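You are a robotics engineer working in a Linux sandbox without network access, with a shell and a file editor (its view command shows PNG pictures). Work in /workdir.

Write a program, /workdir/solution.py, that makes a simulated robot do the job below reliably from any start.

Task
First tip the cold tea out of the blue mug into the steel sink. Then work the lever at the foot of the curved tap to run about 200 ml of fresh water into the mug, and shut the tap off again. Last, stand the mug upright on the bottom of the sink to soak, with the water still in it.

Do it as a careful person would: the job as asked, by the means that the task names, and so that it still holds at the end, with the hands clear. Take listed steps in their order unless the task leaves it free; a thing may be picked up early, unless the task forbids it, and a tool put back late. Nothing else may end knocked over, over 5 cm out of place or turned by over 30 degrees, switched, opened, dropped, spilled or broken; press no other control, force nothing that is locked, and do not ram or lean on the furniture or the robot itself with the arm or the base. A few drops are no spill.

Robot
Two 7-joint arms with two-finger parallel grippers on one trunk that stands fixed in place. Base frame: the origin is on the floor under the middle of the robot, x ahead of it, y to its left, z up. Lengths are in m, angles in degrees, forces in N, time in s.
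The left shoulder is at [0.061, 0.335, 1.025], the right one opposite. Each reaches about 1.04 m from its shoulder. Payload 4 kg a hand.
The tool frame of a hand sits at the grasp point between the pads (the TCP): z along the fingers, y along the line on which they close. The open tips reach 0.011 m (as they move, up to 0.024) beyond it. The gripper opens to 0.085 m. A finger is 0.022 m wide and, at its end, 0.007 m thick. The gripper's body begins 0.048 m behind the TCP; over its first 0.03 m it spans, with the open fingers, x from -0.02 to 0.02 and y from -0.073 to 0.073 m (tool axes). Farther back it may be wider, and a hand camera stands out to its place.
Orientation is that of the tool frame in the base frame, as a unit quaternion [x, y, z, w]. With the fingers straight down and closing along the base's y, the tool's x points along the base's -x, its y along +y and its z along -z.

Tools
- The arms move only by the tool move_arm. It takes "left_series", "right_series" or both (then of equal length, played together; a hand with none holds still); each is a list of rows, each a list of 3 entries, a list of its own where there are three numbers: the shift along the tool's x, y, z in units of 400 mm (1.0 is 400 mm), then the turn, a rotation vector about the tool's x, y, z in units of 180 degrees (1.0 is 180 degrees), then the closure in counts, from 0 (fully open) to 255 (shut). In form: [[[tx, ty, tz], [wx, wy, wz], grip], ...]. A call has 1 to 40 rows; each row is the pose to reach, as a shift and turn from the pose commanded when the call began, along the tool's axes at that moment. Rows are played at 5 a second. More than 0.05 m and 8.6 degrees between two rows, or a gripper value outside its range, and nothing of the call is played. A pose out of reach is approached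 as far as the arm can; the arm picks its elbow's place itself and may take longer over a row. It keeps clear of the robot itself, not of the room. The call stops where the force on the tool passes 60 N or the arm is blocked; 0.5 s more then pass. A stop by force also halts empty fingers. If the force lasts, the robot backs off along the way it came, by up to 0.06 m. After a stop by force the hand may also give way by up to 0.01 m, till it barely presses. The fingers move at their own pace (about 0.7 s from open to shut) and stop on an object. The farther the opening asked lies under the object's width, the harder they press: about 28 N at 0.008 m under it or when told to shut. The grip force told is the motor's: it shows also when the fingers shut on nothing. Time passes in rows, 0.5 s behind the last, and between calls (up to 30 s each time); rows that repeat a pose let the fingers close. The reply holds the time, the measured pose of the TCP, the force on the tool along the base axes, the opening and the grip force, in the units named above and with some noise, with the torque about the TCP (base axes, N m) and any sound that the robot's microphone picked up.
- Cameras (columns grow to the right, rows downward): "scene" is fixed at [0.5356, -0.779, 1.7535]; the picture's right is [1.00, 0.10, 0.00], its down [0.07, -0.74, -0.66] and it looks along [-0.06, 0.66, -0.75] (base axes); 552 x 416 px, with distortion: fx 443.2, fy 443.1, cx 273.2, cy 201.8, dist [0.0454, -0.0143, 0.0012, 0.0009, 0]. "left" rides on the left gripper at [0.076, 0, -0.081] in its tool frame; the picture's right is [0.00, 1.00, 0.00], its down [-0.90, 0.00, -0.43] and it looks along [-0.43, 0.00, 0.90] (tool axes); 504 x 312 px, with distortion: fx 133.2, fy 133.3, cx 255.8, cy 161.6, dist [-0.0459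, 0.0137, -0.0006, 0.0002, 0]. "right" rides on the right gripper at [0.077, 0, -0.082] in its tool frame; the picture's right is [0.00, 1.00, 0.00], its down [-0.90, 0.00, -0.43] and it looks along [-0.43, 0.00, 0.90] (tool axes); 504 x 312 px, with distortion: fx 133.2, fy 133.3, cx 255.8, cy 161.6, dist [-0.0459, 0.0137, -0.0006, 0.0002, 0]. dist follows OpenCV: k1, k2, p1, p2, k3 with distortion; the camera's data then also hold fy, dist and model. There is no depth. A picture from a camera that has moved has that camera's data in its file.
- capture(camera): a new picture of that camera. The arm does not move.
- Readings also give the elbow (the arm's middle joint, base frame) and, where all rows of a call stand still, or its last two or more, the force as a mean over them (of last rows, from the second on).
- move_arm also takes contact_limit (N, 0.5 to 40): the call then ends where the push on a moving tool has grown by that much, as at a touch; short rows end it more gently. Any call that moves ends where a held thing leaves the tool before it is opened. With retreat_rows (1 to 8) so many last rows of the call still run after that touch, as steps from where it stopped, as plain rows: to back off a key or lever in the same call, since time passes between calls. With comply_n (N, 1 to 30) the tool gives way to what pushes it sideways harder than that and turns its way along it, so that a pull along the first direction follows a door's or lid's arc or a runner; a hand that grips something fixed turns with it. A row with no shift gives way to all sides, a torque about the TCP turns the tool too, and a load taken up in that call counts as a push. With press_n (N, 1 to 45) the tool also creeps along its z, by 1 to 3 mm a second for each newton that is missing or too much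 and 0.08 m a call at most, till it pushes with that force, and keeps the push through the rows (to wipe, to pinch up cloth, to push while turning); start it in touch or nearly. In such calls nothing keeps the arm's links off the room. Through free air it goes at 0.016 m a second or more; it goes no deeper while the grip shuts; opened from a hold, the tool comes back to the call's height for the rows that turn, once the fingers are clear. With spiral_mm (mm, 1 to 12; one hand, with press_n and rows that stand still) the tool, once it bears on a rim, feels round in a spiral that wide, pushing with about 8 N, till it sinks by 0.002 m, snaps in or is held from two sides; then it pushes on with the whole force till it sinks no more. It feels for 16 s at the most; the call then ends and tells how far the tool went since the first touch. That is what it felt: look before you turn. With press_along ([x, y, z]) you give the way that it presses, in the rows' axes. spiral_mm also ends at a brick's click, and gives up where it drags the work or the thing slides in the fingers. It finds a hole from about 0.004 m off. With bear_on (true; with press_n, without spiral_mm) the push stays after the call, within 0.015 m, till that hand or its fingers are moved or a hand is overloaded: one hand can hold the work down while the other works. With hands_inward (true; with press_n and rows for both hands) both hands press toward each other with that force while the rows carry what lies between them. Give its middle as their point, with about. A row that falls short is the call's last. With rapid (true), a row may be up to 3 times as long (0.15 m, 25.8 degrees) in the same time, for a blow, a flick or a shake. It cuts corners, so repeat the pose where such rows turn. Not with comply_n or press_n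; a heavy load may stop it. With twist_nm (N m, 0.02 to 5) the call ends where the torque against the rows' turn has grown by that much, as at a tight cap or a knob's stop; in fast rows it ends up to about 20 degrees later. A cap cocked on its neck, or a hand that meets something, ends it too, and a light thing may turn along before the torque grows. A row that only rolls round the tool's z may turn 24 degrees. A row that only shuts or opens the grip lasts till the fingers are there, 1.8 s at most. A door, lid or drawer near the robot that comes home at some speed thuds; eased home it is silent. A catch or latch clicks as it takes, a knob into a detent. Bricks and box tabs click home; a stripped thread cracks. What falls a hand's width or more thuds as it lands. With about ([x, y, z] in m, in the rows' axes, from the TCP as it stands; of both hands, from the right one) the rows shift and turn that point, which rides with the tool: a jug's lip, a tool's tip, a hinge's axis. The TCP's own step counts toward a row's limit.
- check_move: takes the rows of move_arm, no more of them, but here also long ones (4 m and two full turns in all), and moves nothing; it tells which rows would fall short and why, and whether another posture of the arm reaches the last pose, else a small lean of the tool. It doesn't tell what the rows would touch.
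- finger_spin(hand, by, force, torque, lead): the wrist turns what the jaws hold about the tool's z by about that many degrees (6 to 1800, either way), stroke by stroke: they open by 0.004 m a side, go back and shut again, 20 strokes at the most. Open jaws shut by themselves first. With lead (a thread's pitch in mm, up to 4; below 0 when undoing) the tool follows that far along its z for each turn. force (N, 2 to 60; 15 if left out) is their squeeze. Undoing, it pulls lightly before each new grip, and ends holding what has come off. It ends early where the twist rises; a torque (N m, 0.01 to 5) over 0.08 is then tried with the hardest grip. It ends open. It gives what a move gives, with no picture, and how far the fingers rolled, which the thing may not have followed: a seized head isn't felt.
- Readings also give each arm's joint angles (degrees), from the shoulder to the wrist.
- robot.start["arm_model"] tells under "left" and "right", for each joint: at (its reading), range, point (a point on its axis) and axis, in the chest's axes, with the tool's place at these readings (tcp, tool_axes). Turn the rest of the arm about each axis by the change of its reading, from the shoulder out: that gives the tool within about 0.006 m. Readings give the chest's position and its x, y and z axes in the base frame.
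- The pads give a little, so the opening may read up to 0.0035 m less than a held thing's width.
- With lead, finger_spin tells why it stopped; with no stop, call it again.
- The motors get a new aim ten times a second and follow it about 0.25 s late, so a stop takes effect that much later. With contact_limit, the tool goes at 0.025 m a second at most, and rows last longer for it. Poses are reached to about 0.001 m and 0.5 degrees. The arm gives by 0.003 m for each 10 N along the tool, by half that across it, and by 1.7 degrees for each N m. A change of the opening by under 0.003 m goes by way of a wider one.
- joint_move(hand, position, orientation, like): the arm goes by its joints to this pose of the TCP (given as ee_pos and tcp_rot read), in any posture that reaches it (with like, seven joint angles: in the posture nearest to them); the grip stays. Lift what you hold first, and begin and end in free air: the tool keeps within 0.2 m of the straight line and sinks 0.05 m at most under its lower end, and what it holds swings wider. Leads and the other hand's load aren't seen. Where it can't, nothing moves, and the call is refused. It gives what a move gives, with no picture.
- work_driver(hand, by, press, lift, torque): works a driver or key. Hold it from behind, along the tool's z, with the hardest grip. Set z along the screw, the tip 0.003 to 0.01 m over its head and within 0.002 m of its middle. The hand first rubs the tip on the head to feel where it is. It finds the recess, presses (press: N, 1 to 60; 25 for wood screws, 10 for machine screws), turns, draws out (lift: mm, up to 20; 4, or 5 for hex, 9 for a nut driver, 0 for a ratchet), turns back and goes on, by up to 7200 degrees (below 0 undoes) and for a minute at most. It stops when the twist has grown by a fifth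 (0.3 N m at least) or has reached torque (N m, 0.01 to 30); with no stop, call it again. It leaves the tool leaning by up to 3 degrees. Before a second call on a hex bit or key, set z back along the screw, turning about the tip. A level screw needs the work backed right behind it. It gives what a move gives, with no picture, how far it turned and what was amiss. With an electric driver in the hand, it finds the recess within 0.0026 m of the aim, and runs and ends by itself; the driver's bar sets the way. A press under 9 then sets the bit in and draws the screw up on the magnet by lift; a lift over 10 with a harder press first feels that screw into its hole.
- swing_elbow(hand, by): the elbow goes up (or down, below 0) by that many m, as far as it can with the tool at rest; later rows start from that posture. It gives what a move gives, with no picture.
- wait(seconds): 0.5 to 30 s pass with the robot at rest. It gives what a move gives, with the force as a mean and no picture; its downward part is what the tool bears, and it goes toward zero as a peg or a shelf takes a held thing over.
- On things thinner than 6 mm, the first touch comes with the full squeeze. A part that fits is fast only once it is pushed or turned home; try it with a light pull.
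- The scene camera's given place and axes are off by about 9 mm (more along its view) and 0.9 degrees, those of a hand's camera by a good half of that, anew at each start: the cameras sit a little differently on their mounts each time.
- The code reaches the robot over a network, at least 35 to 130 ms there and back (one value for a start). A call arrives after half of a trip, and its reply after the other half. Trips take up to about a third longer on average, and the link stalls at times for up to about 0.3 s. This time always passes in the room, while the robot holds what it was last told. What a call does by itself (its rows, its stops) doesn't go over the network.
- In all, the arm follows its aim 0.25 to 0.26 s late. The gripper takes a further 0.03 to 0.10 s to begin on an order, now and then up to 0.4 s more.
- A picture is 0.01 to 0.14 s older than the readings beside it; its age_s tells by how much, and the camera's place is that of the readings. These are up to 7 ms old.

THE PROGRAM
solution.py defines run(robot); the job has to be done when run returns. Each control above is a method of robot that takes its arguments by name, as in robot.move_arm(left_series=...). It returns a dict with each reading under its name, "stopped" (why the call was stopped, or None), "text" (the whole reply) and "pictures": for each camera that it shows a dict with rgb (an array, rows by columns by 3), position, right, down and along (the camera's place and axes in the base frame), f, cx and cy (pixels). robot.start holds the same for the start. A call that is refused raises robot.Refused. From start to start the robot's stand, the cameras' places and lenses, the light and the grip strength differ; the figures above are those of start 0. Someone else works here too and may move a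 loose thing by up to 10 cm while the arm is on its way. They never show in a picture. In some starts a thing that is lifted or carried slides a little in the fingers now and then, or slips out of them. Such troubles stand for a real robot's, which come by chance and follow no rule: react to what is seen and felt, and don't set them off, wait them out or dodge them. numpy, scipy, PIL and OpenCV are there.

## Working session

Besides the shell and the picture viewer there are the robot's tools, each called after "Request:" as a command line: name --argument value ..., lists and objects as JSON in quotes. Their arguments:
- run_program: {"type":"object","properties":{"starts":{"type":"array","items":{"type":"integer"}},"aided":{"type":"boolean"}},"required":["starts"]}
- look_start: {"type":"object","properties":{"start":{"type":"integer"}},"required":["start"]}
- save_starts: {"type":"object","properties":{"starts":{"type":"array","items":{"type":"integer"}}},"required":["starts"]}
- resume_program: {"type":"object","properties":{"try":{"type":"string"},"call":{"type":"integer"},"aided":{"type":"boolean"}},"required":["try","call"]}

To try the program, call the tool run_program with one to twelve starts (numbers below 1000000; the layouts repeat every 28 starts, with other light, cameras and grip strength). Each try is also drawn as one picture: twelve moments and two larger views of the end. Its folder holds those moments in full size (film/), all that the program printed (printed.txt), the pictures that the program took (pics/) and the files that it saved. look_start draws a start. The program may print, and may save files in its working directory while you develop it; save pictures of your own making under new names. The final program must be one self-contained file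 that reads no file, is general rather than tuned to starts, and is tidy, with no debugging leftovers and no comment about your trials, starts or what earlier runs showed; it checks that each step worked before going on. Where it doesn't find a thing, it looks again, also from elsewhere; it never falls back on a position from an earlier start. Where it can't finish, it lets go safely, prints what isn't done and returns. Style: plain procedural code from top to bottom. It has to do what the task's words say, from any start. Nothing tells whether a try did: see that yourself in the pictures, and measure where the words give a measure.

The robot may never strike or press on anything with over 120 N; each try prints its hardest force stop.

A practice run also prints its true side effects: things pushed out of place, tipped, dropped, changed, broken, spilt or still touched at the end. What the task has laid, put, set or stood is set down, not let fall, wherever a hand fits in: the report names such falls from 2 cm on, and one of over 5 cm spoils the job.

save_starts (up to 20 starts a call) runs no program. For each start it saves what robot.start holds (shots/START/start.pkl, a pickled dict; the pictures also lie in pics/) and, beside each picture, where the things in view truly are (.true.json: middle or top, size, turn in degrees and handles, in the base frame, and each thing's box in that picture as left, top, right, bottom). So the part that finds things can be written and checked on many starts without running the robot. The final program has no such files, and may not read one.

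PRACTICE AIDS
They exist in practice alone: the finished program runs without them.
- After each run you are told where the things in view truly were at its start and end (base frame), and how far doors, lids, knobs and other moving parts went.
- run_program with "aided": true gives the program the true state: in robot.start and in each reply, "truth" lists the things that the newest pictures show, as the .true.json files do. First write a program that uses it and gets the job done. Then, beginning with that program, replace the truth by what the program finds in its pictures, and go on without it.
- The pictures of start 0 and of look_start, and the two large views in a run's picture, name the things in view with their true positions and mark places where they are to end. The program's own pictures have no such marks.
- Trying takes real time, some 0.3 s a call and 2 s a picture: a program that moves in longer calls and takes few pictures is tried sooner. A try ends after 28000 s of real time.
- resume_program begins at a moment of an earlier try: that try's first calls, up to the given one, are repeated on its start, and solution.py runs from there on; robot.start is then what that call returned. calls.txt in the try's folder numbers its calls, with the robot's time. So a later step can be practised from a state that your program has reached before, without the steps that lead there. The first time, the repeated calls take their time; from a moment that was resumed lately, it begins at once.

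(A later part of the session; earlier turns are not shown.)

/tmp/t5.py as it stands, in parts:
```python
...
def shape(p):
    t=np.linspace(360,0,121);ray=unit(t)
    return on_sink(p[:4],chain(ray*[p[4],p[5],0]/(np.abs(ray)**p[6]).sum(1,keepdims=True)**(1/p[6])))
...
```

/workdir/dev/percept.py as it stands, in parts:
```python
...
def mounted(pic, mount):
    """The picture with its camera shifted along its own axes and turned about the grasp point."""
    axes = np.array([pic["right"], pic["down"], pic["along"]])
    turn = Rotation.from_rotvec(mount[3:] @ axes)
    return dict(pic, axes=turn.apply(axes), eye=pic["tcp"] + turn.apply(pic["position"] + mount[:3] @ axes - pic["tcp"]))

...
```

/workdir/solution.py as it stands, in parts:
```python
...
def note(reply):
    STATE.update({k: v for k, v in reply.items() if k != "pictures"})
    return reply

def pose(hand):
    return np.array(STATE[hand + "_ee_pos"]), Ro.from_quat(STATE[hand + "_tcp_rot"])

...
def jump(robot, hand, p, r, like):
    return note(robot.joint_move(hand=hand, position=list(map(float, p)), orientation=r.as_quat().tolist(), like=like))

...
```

```bash
cd /workdir && cat > dev/main.py <<'E'
"""Tip the tea into the sink, run 200 ml of water into the mug, and stand the mug in the sink.

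The left hand holds the mug and weighs it; the right hand works the tap's lever.
Things are found by fitting their outlines to the edges in the hand cameras' pictures.
Lengths are in m, angles in degrees, forces in N.
"""
import cv2
import numpy as np
from scipy.ndimage import map_coordinates
from scipy.optimize import least_squares
from scipy.spatial.transform import Rotation

UP = np.array([0.0, 0.0, 1.0])

# The inner face of an open finger's pad, in the tool frame.
PAD = np.array([[0.011, 0.0425, -0.024], [0.011, 0.0425, 0.011],
                [-0.011, 0.0425, 0.011], [-0.011, 0.0425, -0.024]])

# The sink unit in its own frame: origin in the middle of the flange, x to the tap, y to the bowl.
FLANGE = np.array([0.2442, 0.4025, 0.0])
BOARD_TOP = 0.016
POUR_SPOT = np.array([-0.005, 0.173, 0.077])
STREAM = np.array([0.074, 0.186, 0.067])
SOAK_SPOT = np.array([0.060, 0.182, -0.152])
LEVER_PIVOT = np.array([0.133, 0.0, 0.048])
LEVER_END = np.array([0.035, 0.007, 0.132])

MUG_RADIUS, MUG_FOOT, MUG_HEIGHT = 0.038, 0.033, 0.095
MUG_HANDLE = np.array([[0.055, -0.013], [0.068, -0.022], [0.072, -0.040], [0.064, -0.058]])
GRIP_DEPTH, GRIP_PITCH = 0.022, 36
WATER_ML, ML_PER_NEWTON = 200, 102

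readings = {}
closure = {"left": 0, "right": 0}
mounts = {"left": np.zeros(6), "right": np.zeros(6)}


# Geometry

def unit(azimuth):
    a = np.radians(azimuth)
    return np.stack([np.cos(a), np.sin(a), 0 * a], -1)


def azimuth_of(vector):
    return np.degrees(np.arctan2(vector[..., 1], vector[..., 0]))


def grid(*ranges):
    return np.stack(np.meshgrid(*ranges, indexing="ij"), -1).reshape(-1, len(ranges))


def aim(heading, pitch, roll=0.0):
    """The tool pointing along heading and down by pitch; at roll 0 its camera is on top."""
    return Rotation.from_euler("ZYZ", [heading, 90 + pitch, 180 + roll], degrees=True)


def on_sink(sink, points):
    """Points of the sink's frame in the base frame; sink is x, y, z and yaw."""
    return np.asarray(points) @ Rotation.from_euler("z", sink[3], degrees=True).as_matrix().T + sink[:3]


def sink_pose(sink, point, heading, pitch, roll=0.0):
    return on_sink(sink, point), aim(heading + sink[3], pitch, roll)


def chain(corners, pieces=1):
    """A line as pairs of close points, each of which marks a place on an edge and its direction."""
    a, b = corners[..., :-1, None, :], corners[..., 1:, None, :]
    t = (np.arange(pieces)[:, None] + 0.5) / pieces
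    pairs = np.stack([a + t * (b - a), a + (t + 0.01) * (b - a)], -2)
    return pairs.reshape(corners.shape[:-2] + (-1, 2, 3))


# Moving and feeling

def check(condition, trouble):
    if not condition:
        raise RuntimeError(trouble)


def pose(hand):
    return np.array(readings[hand + "_ee_pos"]), Rotation.from_quat(readings[hand + "_tcp_rot"])


def backed(target, distance):
    """The pose that lies so far behind the target along the fingers."""
    return target[0] - distance * target[1].apply(UP), target[1]


def move(robot, hand, way, step=0.04, turn=7.5, **options):
    """Go through the poses in straight lines; returns why the arm stopped, or None."""
    position, rotation = pose(hand)
    path = []
    for goal, facing in way:
        swing = (rotation.inv() * facing).as_rotvec()
        count = int(max(np.linalg.norm(goal - position) / step, np.degrees(np.linalg.norm(swing)) / turn)) + 1
        path += [(position + t * (goal - position), rotation * Rotation.from_rotvec(t * swing))
                 for t in np.arange(1, count + 1) / count]
        position, rotation = goal, facing
    for first in range(0, len(path), 40):
        position, rotation = pose(hand)
        rows = [[(rotation.inv().apply(p - position) / 0.4).tolist(),
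                 ((rotation.inv() * r).as_rotvec() / np.pi).tolist(), closure[hand]]
                for p, r in path[first:first + 40]]
        readings.update(robot.move_arm(**{hand + "_series": rows}, **options))
        if readings["stopped"]:
            break
    return readings["stopped"]


def travel(robot, hand, way, **options):
    stopped = move(robot, hand, way, **options)
    check(not stopped, stopped)
    check(np.linalg.norm(pose(hand)[0] - way[-1][0]) < 0.01, "the %s hand fell short of its goal" % hand)


def jump(robot, hand, target, posture):
    readings.update(robot.joint_move(hand=hand, position=list(map(float, target[0])),
                                     orientation=target[1].as_quat().tolist(), like=posture))
    check(not readings["stopped"], readings["stopped"])


def grip(robot, hand, counts, rows=3, **options):
    closure[hand] = counts
    readings.update(robot.move_arm(**{hand + "_series": [[[0, 0, 0], [0, 0, 0], counts]] * rows}, **options))


def weigh(robot, seconds):
    readings.update(robot.wait(seconds=seconds))
    return -readings["left_mean force"][2]


# Seeing

def prepare(pic, hand):
    """Add the hand's pose and the colour channels in which edges are sought."""
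    r, g, b = np.moveaxis(cv2.GaussianBlur(pic["rgb"].astype("float32"), (0, 0), 0.7), 2, 0)
    total = r + g + b + 60
    tcp, rotation = pose(hand)
    return dict(pic, hand=hand, tcp=tcp, rotation=rotation, light=np.maximum(np.maximum(r, g), b),
                white=np.log(np.minimum(np.minimum(r, g), b) + 25), blue=3 * (b - r) / total,
                brown=np.clip(4 * (r - b) / total, 0, 1),
                glaze=np.clip(6 * np.minimum(b - r, 2 * (b + r - 2 * g)) / total, 0, 1))


def mounted(pic, mount):
    """The picture with its camera shifted along its own axes and turned about the grasp point."""
    axes = np.array([pic["right"], pic["down"], pic["along"]])
    turn = Rotation.from_rotvec(mount[3:] @ axes)
    eye = pic["tcp"] + turn.apply(pic["position"] + mount[:3] @ axes - pic["tcp"])
    return dict(pic, axes=turn.apply(axes), eye=eye)


def look(robot, hand):
    grip(robot, hand, closure[hand], rows=1)
    return mounted(prepare(robot.capture(camera=hand)["pictures"][hand], hand), mounts[hand])


def project(pic, points):
    q = (points - pic["eye"]) @ pic["axes"].T
    depth = np.maximum(q[..., 2], 0.01)
    x, y = np.clip(q[..., 0] / depth, -3, 3), np.clip(q[..., 1] / depth, -3, 3)
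    k1, k2, p1, p2, k3 = pic["dist"]
    r2 = x * x + y * y
    gain = 1 + r2 * (k1 + r2 * (k2 + r2 * k3))
    u = pic["f"] * (x * gain + 2 * p1 * x * y + p2 * (r2 + 2 * x * x)) + pic["cx"]
    v = pic["fy"] * (y * gain + p1 * (r2 + 2 * y * y) + 2 * p2 * x * y) + pic["cy"]
    return np.stack([u, v], -1)


def sample(image, uv):
    return map_coordinates(image, [uv[..., 1], uv[..., 0]], order=1, cval=np.nan)


def flatten(pic, edges):
    """The edges' pixels and their normals, which point to the left of their direction."""
    uv = project(pic, edges)
    along = uv[..., 1, :] - uv[..., 0, :]
    normal = np.stack([along[..., 1], -along[..., 0]], -1)
    return uv[..., 0, :], normal / np.maximum(np.linalg.norm(normal, axis=-1, keepdims=True), 1e-9)


def contrast(pic, channel, edges, gap):
    """The mean rise of a channel across the edges, from gap pixels before to gap pixels behind."""
    uv, normal = flatten(pic, edges)
    rise = sample(pic[channel], uv + gap * normal) - sample(pic[channel], uv - gap * normal)
    return np.nan_to_num(rise).clip(-0.5, 0.5).mean(-1)


def seek(pic, channel, edges, reach):
    """For each edge, the steepest rise of a channel within reach pixels along its normal."""
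    uv, normal = flatten(pic, edges)
    steps = np.arange(-reach - 1, reach + 1.01, 0.5)
    profile = sample(pic[channel], uv[:, None] + steps[:, None] * normal[:, None])
    rise = np.nan_to_num(profile[:, 2:] - profile[:, :-2])
    best = np.argmax(rise[:, 1:-1], 1) + 1
    a, b, c = (rise[np.arange(len(uv)), best + k] for k in (-1, 0, 1))
    found = (b >= a) & (b >= c) & (b > 0.04) & np.isfinite(profile).all(1)
    shift = steps[best + 1] + 0.25 * (a - c) / np.minimum(a - 2 * b + c, -1e-9) * found
    return uv + shift[:, None] * normal, normal, found


def fit(model, guess, reaches, stiffness=0.001):
    """Lay model(values), a list of (picture, channel, edges), on the pictures' edges.

    Returns the values and the share of the edges that found a match.
    """
    values = np.array(guess, float)
    for reach in reaches:
        seen = [seek(*part, reach) for part in model(values)]

        def misfit(v):
            gaps = [((project(pic, edges[:, 0]) - uv) * normal).sum(1)[found]
                    for (pic, _, edges), (uv, normal, found) in zip(model(v), seen)]
            return np.r_[np.tanh(np.concatenate(gaps) / (0.6 * reach)), (v - guess) * stiffness]

        result = least_squares(misfit, values, x_scale="jac", max_nfev=20)
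        values = result.x
    return values, np.sum(np.abs(result.fun[:-len(values)]) < 0.7) / sum(len(s[2]) for s in seen)


def calibrate(hand, pics):
    """Find how far a camera sits off its given place from where it sees the open fingers' pads."""
    pic = mounted(pics[-1], np.zeros(6))
    pic["still"] = np.log(np.mean([p["light"] for p in pics], 0) + 10)
    pads = np.concatenate([chain(PAD * [1, -1, 1], 14), chain(PAD[::-1], 14)])
    edges = pads @ pic["rotation"].as_matrix().T + pic["tcp"]
    across = np.arange(-0.018, 0.0181, 0.0015)
    shifts = grid(across, across, np.arange(-0.024, 0.0241, 0.003))
    scores = contrast(pic, "still", edges - (shifts @ pic["axes"])[:, None, None], 1.5)
    shift, match = fit(lambda v: [(pic, "still", edges - v @ pic["axes"])], shifts[scores.argmax()], (3, 2, 2))
    if match > 0.6:
        mounts[hand][:3] = shift
    return match > 0.6


def flange_edges(count):
    rays = unit(np.linspace(360, 0, count + 1))
    return chain(rays * FLANGE / (rays ** 4).sum(1, keepdims=True) ** 0.25)


def search_sink(pics):
    """The place where the outline of the steel flange stands out best against its wooden stand."""
    pics = [mounted(pic, mounts[pic["hand"]]) for pic in pics]
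    places = grid(np.arange(0.55, 1.05, 0.015), np.arange(-0.3, 0.25, 0.015), np.arange(0.82, 0.95, 0.02))
    guesses = []
    for yaw in range(-12, 13, 4):
        edges = on_sink([0, 0, 0, yaw], flange_edges(36)) + places[:, None, None]
        scores = sum(contrast(pic, "brown", edges, 3) for pic in pics)
        guesses.append((scores.max(), [*places[scores.argmax()], yaw]))
    return max(guesses)[1]


def fit_sink(pics, guess):
    """Fit the sink to all pictures, and with it each camera's small turn on its mount."""
    edges = flange_edges(120)
    turns = {"left": slice(4, 7), "right": slice(7, 10)}

    def model(v):
        return [(mounted(pic, np.r_[mounts[pic["hand"]][:3], v[turns[pic["hand"]]]]), "brown", on_sink(v, edges))
                for pic in pics]

    values, match = fit(model, np.r_[guess, np.zeros(6)], (5, 3, 2, 2), np.repeat([0.001, 80], [4, 6]))
    for hand in mounts:
        mounts[hand][3:] = values[turns[hand]]
    return values[:4], match


def wall_edges(pic, rims):
    """The outline of the blue wall of upright mugs that have their rims' middles at these points."""
    rims = rims[:, None]
    sight = pic["eye"] - rims
    half = np.degrees(np.arccos(np.minimum(MUG_RADIUS / np.linalg.norm(sight[..., :2], axis=-1), 1)))
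    arc = unit(azimuth_of(sight) + half * np.linspace(-1, 1, 7))
    top, foot = rims + MUG_RADIUS * arc, rims + MUG_FOOT * arc - MUG_HEIGHT * UP
    return np.concatenate([chain(top[:, ::-1]), chain(np.stack([top[:, 0], foot[:, 0]], 1), 3),
                           chain(foot), chain(np.stack([foot[:, -1], top[:, -1]], 1), 3)], 1)


def ring(rims, radius, count, tilt=Rotation.identity()):
    return chain(rims[..., None, :] + radius * tilt.apply(unit(np.linspace(0, 360, count + 1))))


def search_mug(pic, places):
    """Of these places for its rim, the one at which an upright blue mug shows best, or None."""
    gap = 0.008 * pic["f"] / np.linalg.norm(places - pic["eye"], axis=1)[:, None, None]
    wall = wall_edges(pic, places)
    scores = (2 * contrast(pic, "glaze", wall, gap) + contrast(pic, "blue", wall, gap)
              + contrast(pic, "white", ring(places, MUG_RADIUS, 12), gap))
    return places[scores.argmax()] if scores.max() > 0.6 else None


def fit_rim(pic, places, tilt=Rotation.identity()):
    """The middle of the mug's white rim, sought around these places from close by, or None."""
    radius = MUG_RADIUS + 0.6 * np.linalg.norm(places.mean(0) - pic["eye"]) / pic["f"]

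    def model(rims):
        return [(pic, "white", ring(rims, radius, 48, tilt)), (pic, "blue", ring(rims, radius + 0.001, 48, tilt))]

    scores = sum(contrast(*part, 2) for part in model(places))
    rim, match = fit(model, places[scores.argmax()], (4, 3, 2))
    return rim if match > 0.4 else None


def around(point, span, height, step):
    across = np.arange(-span, span + 1e-6, step)
    return point + grid(across, across, np.arange(-height, height + 1e-6, step))


def handle_azimuth(pics, rim):
    """The side on which the handle shows as blue beside the mug's body, or hides behind it."""
    sides = np.arange(-180, 180, 5)
    handles = rim + unit(sides)[:, None] * MUG_HANDLE[:, :1] + UP * MUG_HANDLE[:, 1:]
    circle = ring(rim, MUG_RADIUS + 0.003, 24)[:, 0]
    scores = 0
    for pic in pics:
        body = np.zeros_like(pic["glaze"])
        outline = project(pic, np.r_[circle, circle - MUG_HEIGHT * UP])
        cv2.fillConvexPoly(body, cv2.convexHull(outline.round().astype("int32")), 1)
        evidence = (cv2.dilate(pic["glaze"], np.ones((3, 3))) - 0.15) * (1 - body)
        scores = scores + np.nan_to_num(sample(evidence, project(pic, handles))).sum(1)
    return sides[np.argmax(scores + np.roll(scores, 1) + np.roll(scores, -1))]


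def held_mug(robot):
    """A picture from the left hand, and the rim of the mug that it holds in the tool's frame."""
    pic = look(robot, "left")
    check(0.07 < readings["left_opening"] < 0.083, "the mug is no longer in the hand")
    tilt = pic["rotation"] * aim(0, GRIP_PITCH).inv()
    places = pic["tcp"] + tilt.apply(around(GRIP_DEPTH * UP, 0.016, 0.016, 0.002))
    rim = fit_rim(pic, places, tilt)
    check(rim is not None, "the mug's rim is not to be seen in the hand")
    return pic, pic["rotation"].inv().apply(rim - pic["tcp"])


def tea_share(pic, rim):
    """The share of the held mug's opening that shows brown."""
    tilt = pic["rotation"] * aim(0, GRIP_PITCH).inv()
    middle = pic["tcp"] + pic["rotation"].apply(rim)
    disc = around(np.zeros(3), 0.03, 0, 0.001)
    brown = sample(pic["brown"], project(pic, middle + tilt.apply(disc[np.linalg.norm(disc, axis=1) < 0.03])))
    return np.mean(brown > 0.65)


# The steps

def find_sink(robot):
    """Look at the sink with both hands; returns its pose and the pictures that show it."""
    seen = {hand: [prepare(robot.start["pictures"][hand], hand)] for hand in mounts}
    for shift in ([0, 0, 0], [-0.04, 0.08, 0.05], [-0.04, -0.08, 0.05]):
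        jump(robot, "right", (np.add([0.45, -0.42, 1.24], shift), aim(25, 45)), [0, -10, 0, 110, 0, 40, 0])
        jump(robot, "left", (np.add([0.47, 0.08, 1.22], shift), aim(0, 45)), [20, -10, 0, 110, 20, 40, -40])
        for hand in seen:
            seen[hand].append(look(robot, hand))
        if all([calibrate(hand, seen[hand]) for hand in seen]):
            views = [pics[-1] for pics in seen.values()]
            sink, match = fit_sink(views, search_sink(views))
            if match > 0.5:
                return sink, views
    check(False, "the sink is not to be seen")


def find_mug(robot, sink):
    """Look over the drainer from one place after another; returns the mug's rim and its handle's side."""
    places = on_sink(sink, grid(np.arange(-0.25, 0.25, 0.006), np.arange(-0.42, 0.0, 0.006), [BOARD_TOP + MUG_HEIGHT]))
    for point, heading in (([-0.15, 0.0, 0.23], -65), ([-0.167, 0.076, 0.287], -62), ([-0.22, -0.06, 0.27], -55)):
        travel(robot, "left", [sink_pose(sink, point, heading, 40)])
        pic = look(robot, "left")
        rim = search_mug(pic, places)
        if rim is not None:
            return rim, handle_azimuth([pic, look(robot, "right")], rim)
    check(False, "no upright blue mug is to be seen")


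def grasp_pose(rim, heading):
    return rim - GRIP_DEPTH * UP - 0.002 * unit(heading), aim(heading, GRIP_PITCH)


def try_grasp(robot, sink):
    """Grip the mug's body from the side away from its handle and lift it; returns whether it came along."""
    rim, handle = find_mug(robot, sink)
    usual = sink[3] - 65
    turn = (handle - usual + 180) % 360 - 180
    heading = usual + np.clip(turn - np.clip(turn, -40, 40), -25, 35)
    travel(robot, "left", [backed(grasp_pose(rim, heading), 0.085)])
    rim = fit_rim(look(robot, "left"), around(rim, 0.021, 0.021, 0.003))
    if rim is None:
        return False
    target = grasp_pose(rim, heading)
    travel(robot, "left", [backed(target, 0.055)])
    again = fit_rim(look(robot, "left"), rim[None])
    if again is None or np.linalg.norm(again - rim) > 0.004:
        return False
    if not move(robot, "left", [target], contact_limit=4):
        grip(robot, "left", 255)
        if 0.07 < readings["left_opening"] < 0.083:
            stopped = move(robot, "left", [(target[0] + 0.075 * UP, target[1])], step=0.015)
            if not stopped and weigh(robot, 1) > 1.5:
                return True
    grip(robot, "left", 0)
    travel(robot, "left", [backed(pose("left"), 0.085)], step=0.02)
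    return False


def pick_up_mug(robot, sink):
    check(any(try_grasp(robot, sink) for _ in range(5)), "the mug could not be picked up")
    held_mug(robot)


def carry_to_bowl(robot, sink):
    travel(robot, "left", [sink_pose(sink, [-0.10, -0.05, 0.165], -65, GRIP_PITCH),
                           sink_pose(sink, [-0.087, 0.075, 0.16], -65, GRIP_PITCH),
                           sink_pose(sink, [-0.046, 0.134, 0.09], -50, 28),
                           sink_pose(sink, POUR_SPOT, -5, 26)], step=0.025, turn=5)


def tip_out(robot, sink):
    """Roll the mug over above the bowl until no tea shows in it."""
    for _ in range(3):
        travel(robot, "left", [sink_pose(sink, POUR_SPOT, -5, 24, -45)], turn=6)
        travel(robot, "left", [sink_pose(sink, POUR_SPOT, -5, 22, -105)], turn=3)
        travel(robot, "left", [sink_pose(sink, POUR_SPOT, -5, 22, -150)], turn=6)
        weigh(robot, 3)
        travel(robot, "left", [sink_pose(sink, POUR_SPOT, -5, 22, -75), sink_pose(sink, POUR_SPOT, -5, 22)])
        if tea_share(*held_mug(robot)) < 0.01:
            return
    check(False, "there is still tea in the mug")


def hold_under_spout(robot, sink):
    """Hold the mug's opening in the stream's way, leaning back so that the camera stays dry."""
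    point, facing = sink_pose(sink, STREAM, -15, 22)
    travel(robot, "left", [(point - facing.apply(held_mug(robot)[1]), facing)], step=0.025)


def lever_pose(sink, shut, angle):
    """The hand's pose on the lever, opened by that angle."""
    pivot = on_sink(sink, LEVER_PIVOT)
    swing = Rotation.from_rotvec(np.radians(angle) * unit(sink[3] - 90))
    return pivot + swing.apply(shut[0] - pivot), swing * shut[1]


def take_lever(robot, sink):
    """Grip the end of the lever by its sides; returns the hand's pose on the shut lever."""
    point, facing = sink_pose(sink, LEVER_END, 0, 40)
    target = point, facing * Rotation.from_euler("x", -5, degrees=True)
    jump(robot, "right", backed(target, 0.27), [25, 10, -10, 90, 45, 50, -60])
    closure["right"] = 100
    travel(robot, "right", [backed(target, 0.06)])
    travel(robot, "right", [target], contact_limit=5)
    grip(robot, "right", 255, rows=5, comply_n=3)
    check(0.012 < readings["right_opening"] < 0.03, "the lever is not between the fingers")
    return pose("right")


def shut_tap(robot, sink, shut):
    """Bring the lever back and press it lightly against its stop."""
    move(robot, "right", [lever_pose(sink, shut, 0)], step=0.008)
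    return move(robot, "right", [lever_pose(sink, shut, -5)], step=0.001, contact_limit=8)


def run_water(robot, sink, shut, dry, start):
    """Open the tap until the mug's rising weight says that it will hold enough, and shut it."""
    angle = 6 if start < WATER_ML - 60 else 4
    travel(robot, "right", [lever_pose(sink, shut, angle)], step=0.008)
    opened = readings["time_s"] - 0.5
    times, gains = [], []
    while True:
        gains.append((weigh(robot, 1) - dry) * ML_PER_NEWTON - start)
        times.append(readings["time_s"] - 0.5 - opened)
        flow = max(np.dot(times, gains) / np.dot(times, times), 0.1)
        left = (WATER_ML - start) / flow - (readings["time_s"] - opened) - 0.6
        if left < 1.6 or times[-1] > 40 or (times[-1] > 6 and flow < 3):
            break
    if 0.3 < left < 1.6:
        grip(robot, "right", 255, rows=max(1, round((left - 0.55) / 0.2)))
    check(shut_tap(robot, sink, shut), "the lever did not reach its stop")
    return (weigh(robot, 6) - dry) * ML_PER_NEWTON


def fill(robot, sink):
    shut = take_lever(robot, sink)
    hold_under_spout(robot, sink)
    dry = weigh(robot, 8)
    water = 0
    for _ in range(3):
        water = run_water(robot, sink, shut, dry, water)
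        if water > WATER_ML - 22:
            break
    grip(robot, "right", 100)
    travel(robot, "right", [backed(shut, 0.06)], step=0.015)
    travel(robot, "right", [backed(shut, 0.27)])
    return water


def set_down(robot, sink):
    """Lower the mug until the sink's bottom bears it, let go and draw the hand out."""
    point, facing = sink_pose(sink, SOAK_SPOT + MUG_HEIGHT * UP, -12, GRIP_PITCH)
    point = point - facing.apply(held_mug(robot)[1])
    travel(robot, "left", [(point + 0.10 * UP, facing), (point + 0.025 * UP, facing)], step=0.02, turn=4)
    check(move(robot, "left", [(point - 0.02 * UP, facing)], step=0.003, contact_limit=4),
          "the mug did not meet the sink's bottom")
    grip(robot, "left", 0)
    travel(robot, "left", [backed(pose("left"), 0.085)], step=0.015)
    rim = fit_rim(look(robot, "left"), around(on_sink(sink, SOAK_SPOT + MUG_HEIGHT * UP), 0.015, 0.009, 0.003))
    travel(robot, "left", [sink_pose(sink, [-0.10, 0.19, 0.10], -12, GRIP_PITCH),
                           sink_pose(sink, [-0.20, 0.17, 0.25], -35, GRIP_PITCH)])
    check(rim is not None, "the mug is not to be seen upright in the sink")


def run(robot):
    readings.update(robot.start)
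    try:
        sink, views = find_sink(robot)
        jump(robot, "left", sink_pose(sink, [-0.167, 0.076, 0.287], -62, 40), [15, 25, 5, 85, 120, -55, -95])
        views.append(look(robot, "left"))
        sink, _ = fit_sink(views, sink)
        pick_up_mug(robot, sink)
        carry_to_bowl(robot, sink)
        views.append(held_mug(robot)[0])
        sink, _ = fit_sink(views, sink)
        tip_out(robot, sink)
        water = fill(robot, sink)
        set_down(robot, sink)
        print("Done: the mug stands in the sink with about %.0f ml of water." % water)
    except (RuntimeError, robot.Refused) as trouble:
        print("Not done:", trouble)
E
cat > dev/debug.py <<'E'


# ---- debug tail
import functools, pickle
_LOG = open("log.txt", "w")
def _fmt(x):
    if isinstance(x, dict): return "pic"
    if isinstance(x, Rotation): return "rot" + str(x.as_euler("ZYZ", degrees=True).round(1) - [0, 90, 180])
    if isinstance(x, (list, tuple)): return "(" + ", ".join(_fmt(y) for y in x) + ")"
    if isinstance(x, (np.ndarray, float, np.floating)): return np.array2string(np.asarray(x), precision=4, suppress_small=True, max_line_width=200)
    return str(x)
def _log(*a): print("%6.1f" % readings.get("time_s", 0), *a, file=_LOG, flush=True)
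def _wrap(name):
    f = globals()[name]
    def g(*a, **k):
        r = f(*a, **k); _log(name, "->", _fmt(r)); return r
    globals()[name] = g
for _n in "fit search_mug handle_azimuth held_mug tea_share try_grasp take_lever run_water weigh".split(): _wrap(_n)
_PICS = []
_look = look
def look(robot, hand):
    p = _look(robot, hand)
    _PICS.append(dict({k: v for k, v in p.items() if k not in ("light", "white", "blue", "brown", "glaze")}, time=readings["time_s"]))
    return p
class _Spy:
    def __init__(s, r): s.r = r; s.start = r.start; s.Refused = r.Refused; s.n = 0
    def __getattr__(s, n):
        def g(**k):
            r = getattr(s.r, n)(**k); s.n += 1
            h = k.get("hand") or ("right" if "right_series" in k else "left")
            if n == "capture":
                t = [(x["name"], x.get("centre"), x.get("yaw"), x.get("tilt")) for x in r.get("truth", []) if x["name"] == "mug"]
                _log("#%d" % s.n, "capture", k["camera"], t, [{a: b for a, b in x.items() if a in ("value", "angle", "opened", "at")} for x in r.get("truth", []) if "lever" in x["name"]])
            elif n != "wait":
                _log("#%d" % s.n, n, h, r[h + "_ee_pos"], "F", r[h + "_force"], "M", r[h + "_moment"], r[h + "_opening"], [round(j) for j in r[h + "_joint angles"]], r["stopped"] or "", [l for l in r["text"].split("\n") if "sound" in l or "heard" in l] or "")
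            return r
        return g
_run = run
def run(robot):
    try: _run(_Spy(robot))
    finally: pickle.dump(_PICS, open("pics.pkl", "wb"))
E
cat dev/main.py dev/debug.py > solution.py; python3 -c "import solution" && rm -f log.txt
```

```text
(no output)
```

Request:
run_program --starts '[1]' --aided true

```text
start 1: the program ran to its end; ended at 150 s after 70 calls; force stops 0; side effects: none; picture: runs/009_start1/film.png
truly, at the start (base frame, m): mug middle [0.72, -0.218, 0.946], turned -90.0 degrees; sink bowl top [0.805, 0.17, 0.731], turned -90.0 degrees; sponge middle [0.635, -0.6, 0.896]; used plastic cup middle [0.635, -0.785, 0.944], turned -90.0 degrees
truly, at the end (base frame, m): mug middle [0.887, 0.148, 0.778], turned -37.0 degrees; sink bowl top [0.805, 0.17, 0.731], turned -90.0 degrees; printed tea towel middle [0.612, -0.088, 0.901]; tap spout middle [0.966, 0.048, 1.117], turned to 0.0 degrees (shut 0.0, open 85.0); spray trigger middle [0.895, -0.207, 1.127], turned to -0.0 degrees (shut 0.0, open 22.0); tap lever middle [0.917, -0.021, 0.95], turned to 0.1 degrees (shut 0.0, open 28.0); chopping board middle [0.731, -0.233, 0.891], turned -95.0 degrees; plastic cup middle [0.582, 0.474, 0.901], turned -89.0 degrees; plastic cup middle [0.683, 0.474, 0.901], turned -42.0 degrees; beer bottle middle [0.758, -0.343, 1.011], turned -65.0 degrees; soap bottle cap middle [0.903, -0.327, 1.143], turned -67.0 degrees; microfibre cloth middle [0.926, -0.161, 0.905]; spray bottle middle [0.91, -0.234, 1.024], turned -62.0 degrees; bottle stopper middle [0.688, -0.335, 0.911], turned -94.0 degrees; plastic cup middle [0.803, 0.476, 0.901], turned 5.0 degrees
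truly, parts that move: tap spout turns from 0 (shut) to 85 (open) degrees: 0 at the start, 0 to 0 on the way, 0 at the end; tap lever turns from 0 (shut) to 28 (open) degrees: 0 at the start, 0 to 5.5 on the way, 0.1 at the end; spray trigger turns from 0 (shut) to 22 (open) degrees: -0 at the start, -0 to -0 on the way, -0 at the end
Done: the mug stands in the sink with about 228 ml of water.
```

```bash
cd /workdir && cut -c1-230 runs/009_start1/log.txt
```

```text
   0.0 #1 joint_move right [0.4497, -0.4197, 1.2401] F [-0.5, 1.4, 0.7] M [-0.01, 0.02, -0.03] 0.0851 [32, -18, 53, 95, -20, 65, 52]  
  10.3 #2 joint_move left [0.4701, 0.0802, 1.2199] F [-0.5, -0.5, 0.4] M [0.03, -0.02, 0.04] 0.0852 [47, 0, -5, 91, 38, 63, -62]  
  21.6 #3 move_arm left [0.47, 0.0803, 1.2201] F [0.6, 1.0, 0.3] M [0.02, -0.02, 0.0] 0.0852 [47, 0, -5, 91, 38, 63, -62]  
  22.4 #4 capture left [('mug', [0.72, -0.218, 0.946], -90.0, 0)] []
  22.4 #5 move_arm right [0.4504, -0.4198, 1.2402] F [0.2, 0.3, 0.2] M [-0.01, 0.01, -0.03] 0.0851 [32, -18, 54, 95, -20, 65, 52]  
  23.2 #6 capture right [('mug', [0.72, -0.218, 0.946], -90.0, 0)] []
  23.2 fit -> ([-0.0009 -0.0048  0.0082], 0.9286)
  23.2 fit -> ([-0.0051  0.0001  0.012 ], 0.9286)
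  23.2 fit -> ([ 0.8141 -0.0236  0.8777  0.6088 -0.0012  0.0007  0.0043  0.0033 -0.0015 -0.0113], 0.7417)
  23.2 #7 joint_move left [0.6462, 0.0507, 1.1648] F [-0.4, 0.0, 0.2] M [0.0, 0.04, 0.0] 0.0852 [17, 23, 13, 76, 126, -60, -106]  
  34.2 #8 move_arm left [0.6463, 0.0507, 1.1646] F [-0.3, 0.3, 0.3] M [-0.01, 0.01, 0.01] 0.0852 [17, 24, 13, 76, 126, -60, -106]  
  35.0 #9 capture left [('mug', [0.72, -0.218, 0.946], -90.0, 0)] [{}]
  35.0 fit -> ([ 0.8171 -0.0243  0.8824  0.6247  0.0079  0.0019  0.004   0.0091 -0.0011 -0.0082], 0.6611)
  35.0 #10 move_arm left [0.666, -0.0253, 1.1114] F [-0.6, -0.2, 0.4] M [0.01, 0.0, 0.0] 0.0852 [21, 31, 9, 73, 126, -53, -105]  
  36.6 #11 move_arm left [0.6658, -0.025, 1.111] F [-0.1, 0.1, -1.0] M [-0.02, 0.01, 0.01] 0.0852 [21, 31, 9, 73, 126, -53, -105]  
  37.4 #12 capture left [('mug', [0.72, -0.218, 0.946], -90.0, 0)] [{}]
  37.4 search_mug -> [ 0.7191 -0.2054  0.9934]
  37.4 #13 move_arm right [0.4504, -0.4199, 1.2402] F [-0.7, 0.1, 0.4] M [0.02, -0.01, -0.02] 0.0851 [32, -18, 54, 95, -20, 65, 52]  
  38.4 #14 capture right [('mug', [0.72, -0.218, 0.946], -90.0, 0)] [{}]
  38.4 handle_azimuth -> -90
  38.4 #15 move_arm left [0.6912, -0.1437, 1.021] F [0.5, -0.7, 0.1] M [0.0, 0.0, 0.02] 0.0852 [28, 44, 4, 70, 116, -38, -98]  
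  40.0 #16 move_arm left [0.6916, -0.1428, 1.0208] F [-0.6, 0.0, 0.8] M [-0.02, 0.02, 0.02] 0.0852 [27, 44, 4, 70, 116, -38, -98]  
  40.8 #17 capture left [('mug', [0.72, -0.218, 0.946], -90.0, 0)] [{}]
  40.8 fit -> ([ 0.7198 -0.1995  0.9939], 0.9062)
  40.8 #18 move_arm left [0.699, -0.1572, 1.0054] F [0.1, 0.4, 0.7] M [-0.01, 0.0, 0.01] 0.0852 [28, 46, 4, 68, 115, -37, -97]  
  42.1 #19 move_arm left [0.6987, -0.1571, 1.0046] F [0.3, 0.6, -0.8] M [0.0, 0.0, -0.01] 0.0852 [28, 46, 4, 68, 115, -37, -97]  
  42.9 #20 capture left [('mug', [0.72, -0.218, 0.946], -90.0, 0)] [{}]
  42.9 fit -> ([ 0.7194 -0.1998  0.9934], 0.9479)
  42.9 #21 move_arm left [0.7188, -0.1989, 0.9729] F [0.4, 0.8, -0.3] M [0.03, 0.0, -0.01] 0.0852 [31, 54, 5, 59, 117, -36, -102]  
  45.9 #22 move_arm left [0.7192, -0.1987, 0.9734] F [-0.4, 0.4, 0.2] M [0.02, 0.01, -0.01] 0.077 [31, 53, 5, 59, 117, -36, -102]  
  47.5 #23 move_arm left [0.7175, -0.1973, 1.0465] F [0.5, -0.6, -4.9] M [0.03, -0.03, 0.02] 0.077 [33, 50, 11, 53, 122, -43, -113]  
  51.5 weigh -> 4.95
  51.5 try_grasp -> True
  51.5 #25 move_arm left [0.7175, -0.1973, 1.0462] F [-0.1, -0.1, -4.6] M [0.02, 0.01, -0.01] 0.077 [33, 50, 11, 53, 122, -43, -113]  
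  52.2 #26 capture left [('mug', [0.718, -0.217, 1.02], -90.0, 0)] [{}]
  52.2 fit -> ([ 0.7185 -0.1994  1.0668], 0.7188)
  52.2 held_mug -> (pic, [ 0.0181  0.0001 -0.0103])
  52.2 #27 move_arm left [0.8095, 0.1498, 0.96] F [-0.3, -0.3, -4.4] M [0.02, 0.04, 0.02] 0.077 [38, 46, 31, 96, 0, -19, -24]  
  58.7 #28 move_arm left [0.8096, 0.1498, 0.9597] F [-0.3, -0.6, -4.7] M [0.01, 0.04, 0.01] 0.077 [37, 46, 31, 96, 0, -19, -24]  
  59.5 #29 capture left [('mug', [0.831, 0.141, 0.936], -31.0, 10)] [{}]
  59.5 fit -> ([0.8081 0.1503 0.9806], 0.75)
  59.5 held_mug -> (pic, [ 0.018  -0.0004 -0.0106])
  59.5 fit -> ([ 0.8172 -0.0227  0.8829  0.8853  0.0078 -0.0002  0.      0.0107 -0.0018 -0.0112], 0.5729)
  59.5 #30 move_arm left [0.8091, 0.1506, 0.9607] F [-0.2, -0.2, -3.8] M [0.04, 0.05, 0.04] 0.077 [29, 44, 16, 97, -16, -25, -46]  
  63.0 #31 move_arm left [0.8095, 0.15, 0.9603] F [-0.8, 0.1, -1.7] M [0.05, 0.01, 0.01] 0.077 [16, 45, -5, 97, -29, -34, -83]  
  67.9 #32 move_arm left [0.8101, 0.1498, 0.9609] F [-0.6, -0.1, -3.4] M [0.05, 0.1, -0.04] 0.077 [5, 47, -22, 96, -34, -39, -112]  
  73.7 weigh -> 2.84
  73.7 #34 move_arm left [0.8094, 0.1493, 0.959] F [0.0, 0.0, -3.4] M [0.0, 0.06, -0.02] 0.077 [38, 48, 32, 98, -3, -26, -23]  
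  78.4 #35 move_arm left [0.8093, 0.15, 0.9592] F [0.2, -0.1, -3.5] M [-0.01, 0.05, -0.01] 0.077 [38, 48, 32, 98, -3, -27, -23]  
  79.2 #36 capture left [('mug', [0.833, 0.14, 0.937], -31.0, 14)] [{}]
  79.2 fit -> ([0.8064 0.1504 0.9796], 0.8229)
  79.2 held_mug -> (pic, [ 0.0178 -0.0001 -0.0104])
  79.2 tea_share -> 0.
  79.2 #37 joint_move right [0.6453, 0.0052, 1.188] F [0.3, 0.1, -0.3] M [0.01, 0.01, 0.03] 0.0851 [46, 26, 0, 66, 44, 60, -61]  
  86.4 #38 move_arm right [0.8052, -0.0089, 1.0526] F [0.3, 0.3, 0.2] M [0.04, 0.02, 0.03] 0.0525 [35, 47, 1, 55, 43, 45, -58]  
  88.3 #39 move_arm right [0.8533, -0.0141, 1.0152] F [0.0, -0.4, 0.3] M [-0.02, 0.01, 0.03] 0.0525 [32, 54, 0, 46, 41, 44, -54]  
  91.3 #40 move_arm right [0.8531, -0.0149, 1.0153] F [-1.5, -1.9, 0.5] M [-0.12, 0.02, -0.34] 0.0222 [32, 54, 1, 46, 41, 44, -54]  
  93.3 take_lever -> ([ 0.8531 -0.0149  1.0153], rot[-5.9 39.7 -4.1])
  93.3 #41 move_arm left [0.8093, 0.1499, 0.9592] F [0.6, 0.7, -3.5] M [0.0, 0.01, 0.03] 0.077 [38, 48, 32, 98, -3, -27, -23]  
  94.1 #42 capture left [('mug', [0.833, 0.14, 0.937], -31.0, 14)] [{}]
  94.1 fit -> ([0.8063 0.1503 0.9796], 0.8021)
  94.1 held_mug -> (pic, [ 0.0177 -0.0001 -0.0105])
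  94.1 #43 move_arm left [0.891, 0.1639, 0.9289] F [0.5, 0.8, -2.8] M [0.02, 0.03, 0.01] 0.077 [19, 55, 16, 82, 20, -27, -28]  
 104.8 weigh -> 2.94
 104.8 #45 move_arm right [0.8458, -0.0148, 1.007] F [0.6, -2.4, 0.5] M [0.02, -0.07, -0.01] 0.0222 [37, 52, 10, 58, 49, 32, -69]  
 107.4 weigh -> 2.99
 109.0 weigh -> 3.2
 110.6 weigh -> 3.44
 112.2 weigh -> 3.81
 113.8 weigh -> 3.89
 115.4 weigh -> 4.1
 117.0 weigh -> 4.24
 118.5 weigh -> 4.46
 120.2 weigh -> 4.92
 120.2 #55 move_arm right [0.8447, -0.0151, 1.0055] F [-2.5, -4.4, 1.2] M [-0.01, -0.02, 0.02] 0.0222 [37, 52, 10, 58, 48, 33, -69]  
 120.9 #56 move_arm right [0.8514, -0.0148, 1.0141] F [-3.9, -3.1, 2.3] M [-0.18, 0.09, 0.02] 0.0222 [32, 54, 1, 46, 41, 44, -54]  
 121.9 #57 move_arm right [0.8528, -0.0147, 1.016] F [-2.1, -2.9, 1.4] M [-0.04, 0.06, 0.04] 0.0222 [30, 56, -2, 42, 39, 48, -50] stopped in row 7 (right hand): the force on the tool changed by as much as was asked; the commanded 
 130.5 weigh -> 5.18
 130.5 run_water -> 228.48
 130.5 #59 move_arm right [0.8537, -0.0148, 1.0148] F [-0.7, -0.1, 0.9] M [-0.02, 0.0, 0.02] 0.0518 [30, 55, -1, 43, 39, 47, -51]  
 132.1 #60 move_arm right [0.807, -0.0098, 1.0548] F [0.4, -0.7, 0.2] M [0.03, 0.0, 0.0] 0.0518 [34, 47, 2, 54, 42, 45, -57]  
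 133.6 #61 move_arm right [0.6467, 0.0054, 1.1906] F [0.3, 0.3, 0.0] M [0.01, 0.0, 0.0] 0.0518 [47, 26, 2, 66, 43, 59, -60]  
 135.6 #62 move_arm left [0.8911, 0.1642, 0.9282] F [-0.1, -0.7, -5.2] M [0.0, 0.06, -0.01] 0.077 [19, 55, 16, 82, 20, -27, -28]  
 136.4 #63 capture left [('mug', [0.913, 0.151, 0.907], -41.0, 14)] [{}]
 136.4 fit -> ([0.8881 0.165  0.9491], 0.7188)
 136.4 held_mug -> (pic, [ 0.0183 -0.0002 -0.0107])
 136.4 #64 move_arm left [0.8733, 0.162, 0.8301] F [0.2, -0.3, -5.4] M [0.04, 0.06, -0.02] 0.077 [17, 60, 11, 77, 24, -12, -31]  
 139.4 #65 move_arm left [0.8714, 0.1598, 0.8055] F [0.0, 0.0, -1.8] M [-0.05, -0.03, 0.02] 0.077 [18, 62, 12, 77, 22, -14, -31] stopped in row 12 (left hand): the force on the tool changed by as much as was asked; the commanded p
 142.3 #66 move_arm left [0.8714, 0.1598, 0.8054] F [-0.1, 0.4, 1.0] M [-0.01, -0.01, 0.01] 0.0851 [18, 62, 12, 77, 22, -14, -31]  
 143.8 #67 move_arm left [0.8037, 0.1732, 0.8536] F [-1.1, 0.3, -0.4] M [-0.03, 0.0, -0.02] 0.0851 [21, 51, 15, 94, 20, -20, -29]  
 146.4 #68 move_arm left [0.8037, 0.1733, 0.8535] F [-0.2, 1.0, 0.2] M [0.01, 0.03, 0.02] 0.0851 [21, 51, 15, 94, 20, -20, -29]  
 147.2 #69 capture left [('mug', [0.887, 0.148, 0.778], -37.0, 0)] [{}]
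 147.2 fit -> ([0.8704 0.1604 0.8284], 0.625)
 147.2 #70 move_arm left [0.6145, 0.1419, 1.1321] F [-0.2, 1.2, 0.0] M [-0.01, -0.03, 0.0] 0.0851 [-46, 23, -74, 104, 24, 17, -1]  
```

View /workdir/runs/009_start1/film.png

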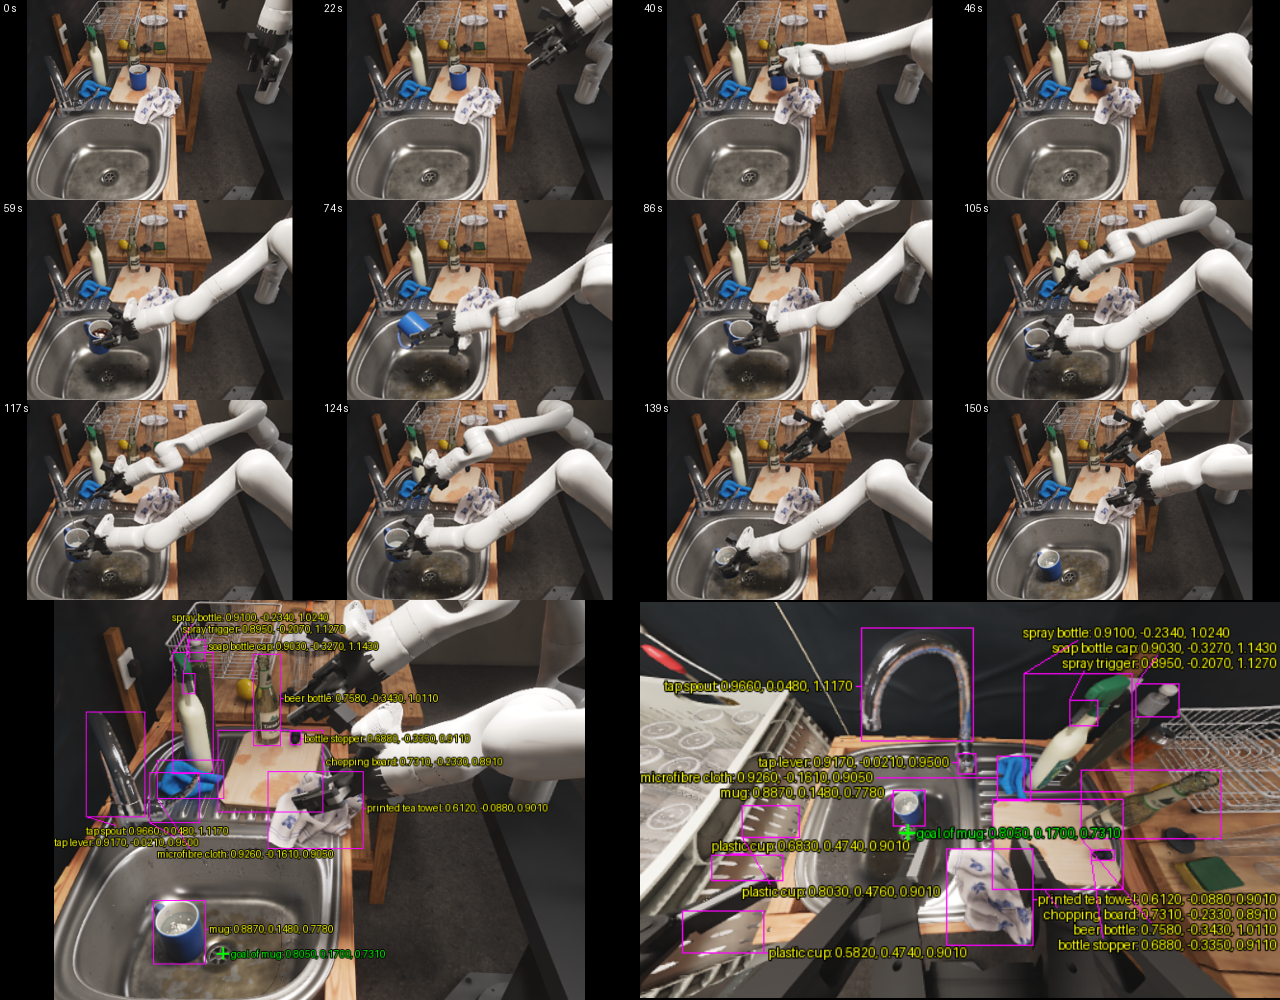

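```bash
cd /workdir && python3 - <<'E'
s=open('dev/main.py').read()
s=s.replace('times.append(readings["time_s"] - 0.5 - opened)','times.append(max(readings["time_s"] - 1.5 - opened, 0.1))')
s=s.replace('''    travel(robot, "left", [sink_pose(sink, [-0.10, 0.19, 0.10], -12, GRIP_PITCH),
                           sink_pose(sink, [-0.20, 0.17, 0.25], -35, GRIP_PITCH)])
''','''    travel(robot, "left", [sink_pose(sink, [-0.10, 0.20, 0.10], -12, GRIP_PITCH),
                           sink_pose(sink, [-0.14, 0.21, 0.20], -12, 28)])
''')
s=s.replace("if left < 1.6 or","if (left < 1.6 and times[-1] > 2) or")
open('dev/main.py','w').write(s)
E
cat dev/main.py dev/debug.py > solution.py
```

```text
(no output)
```

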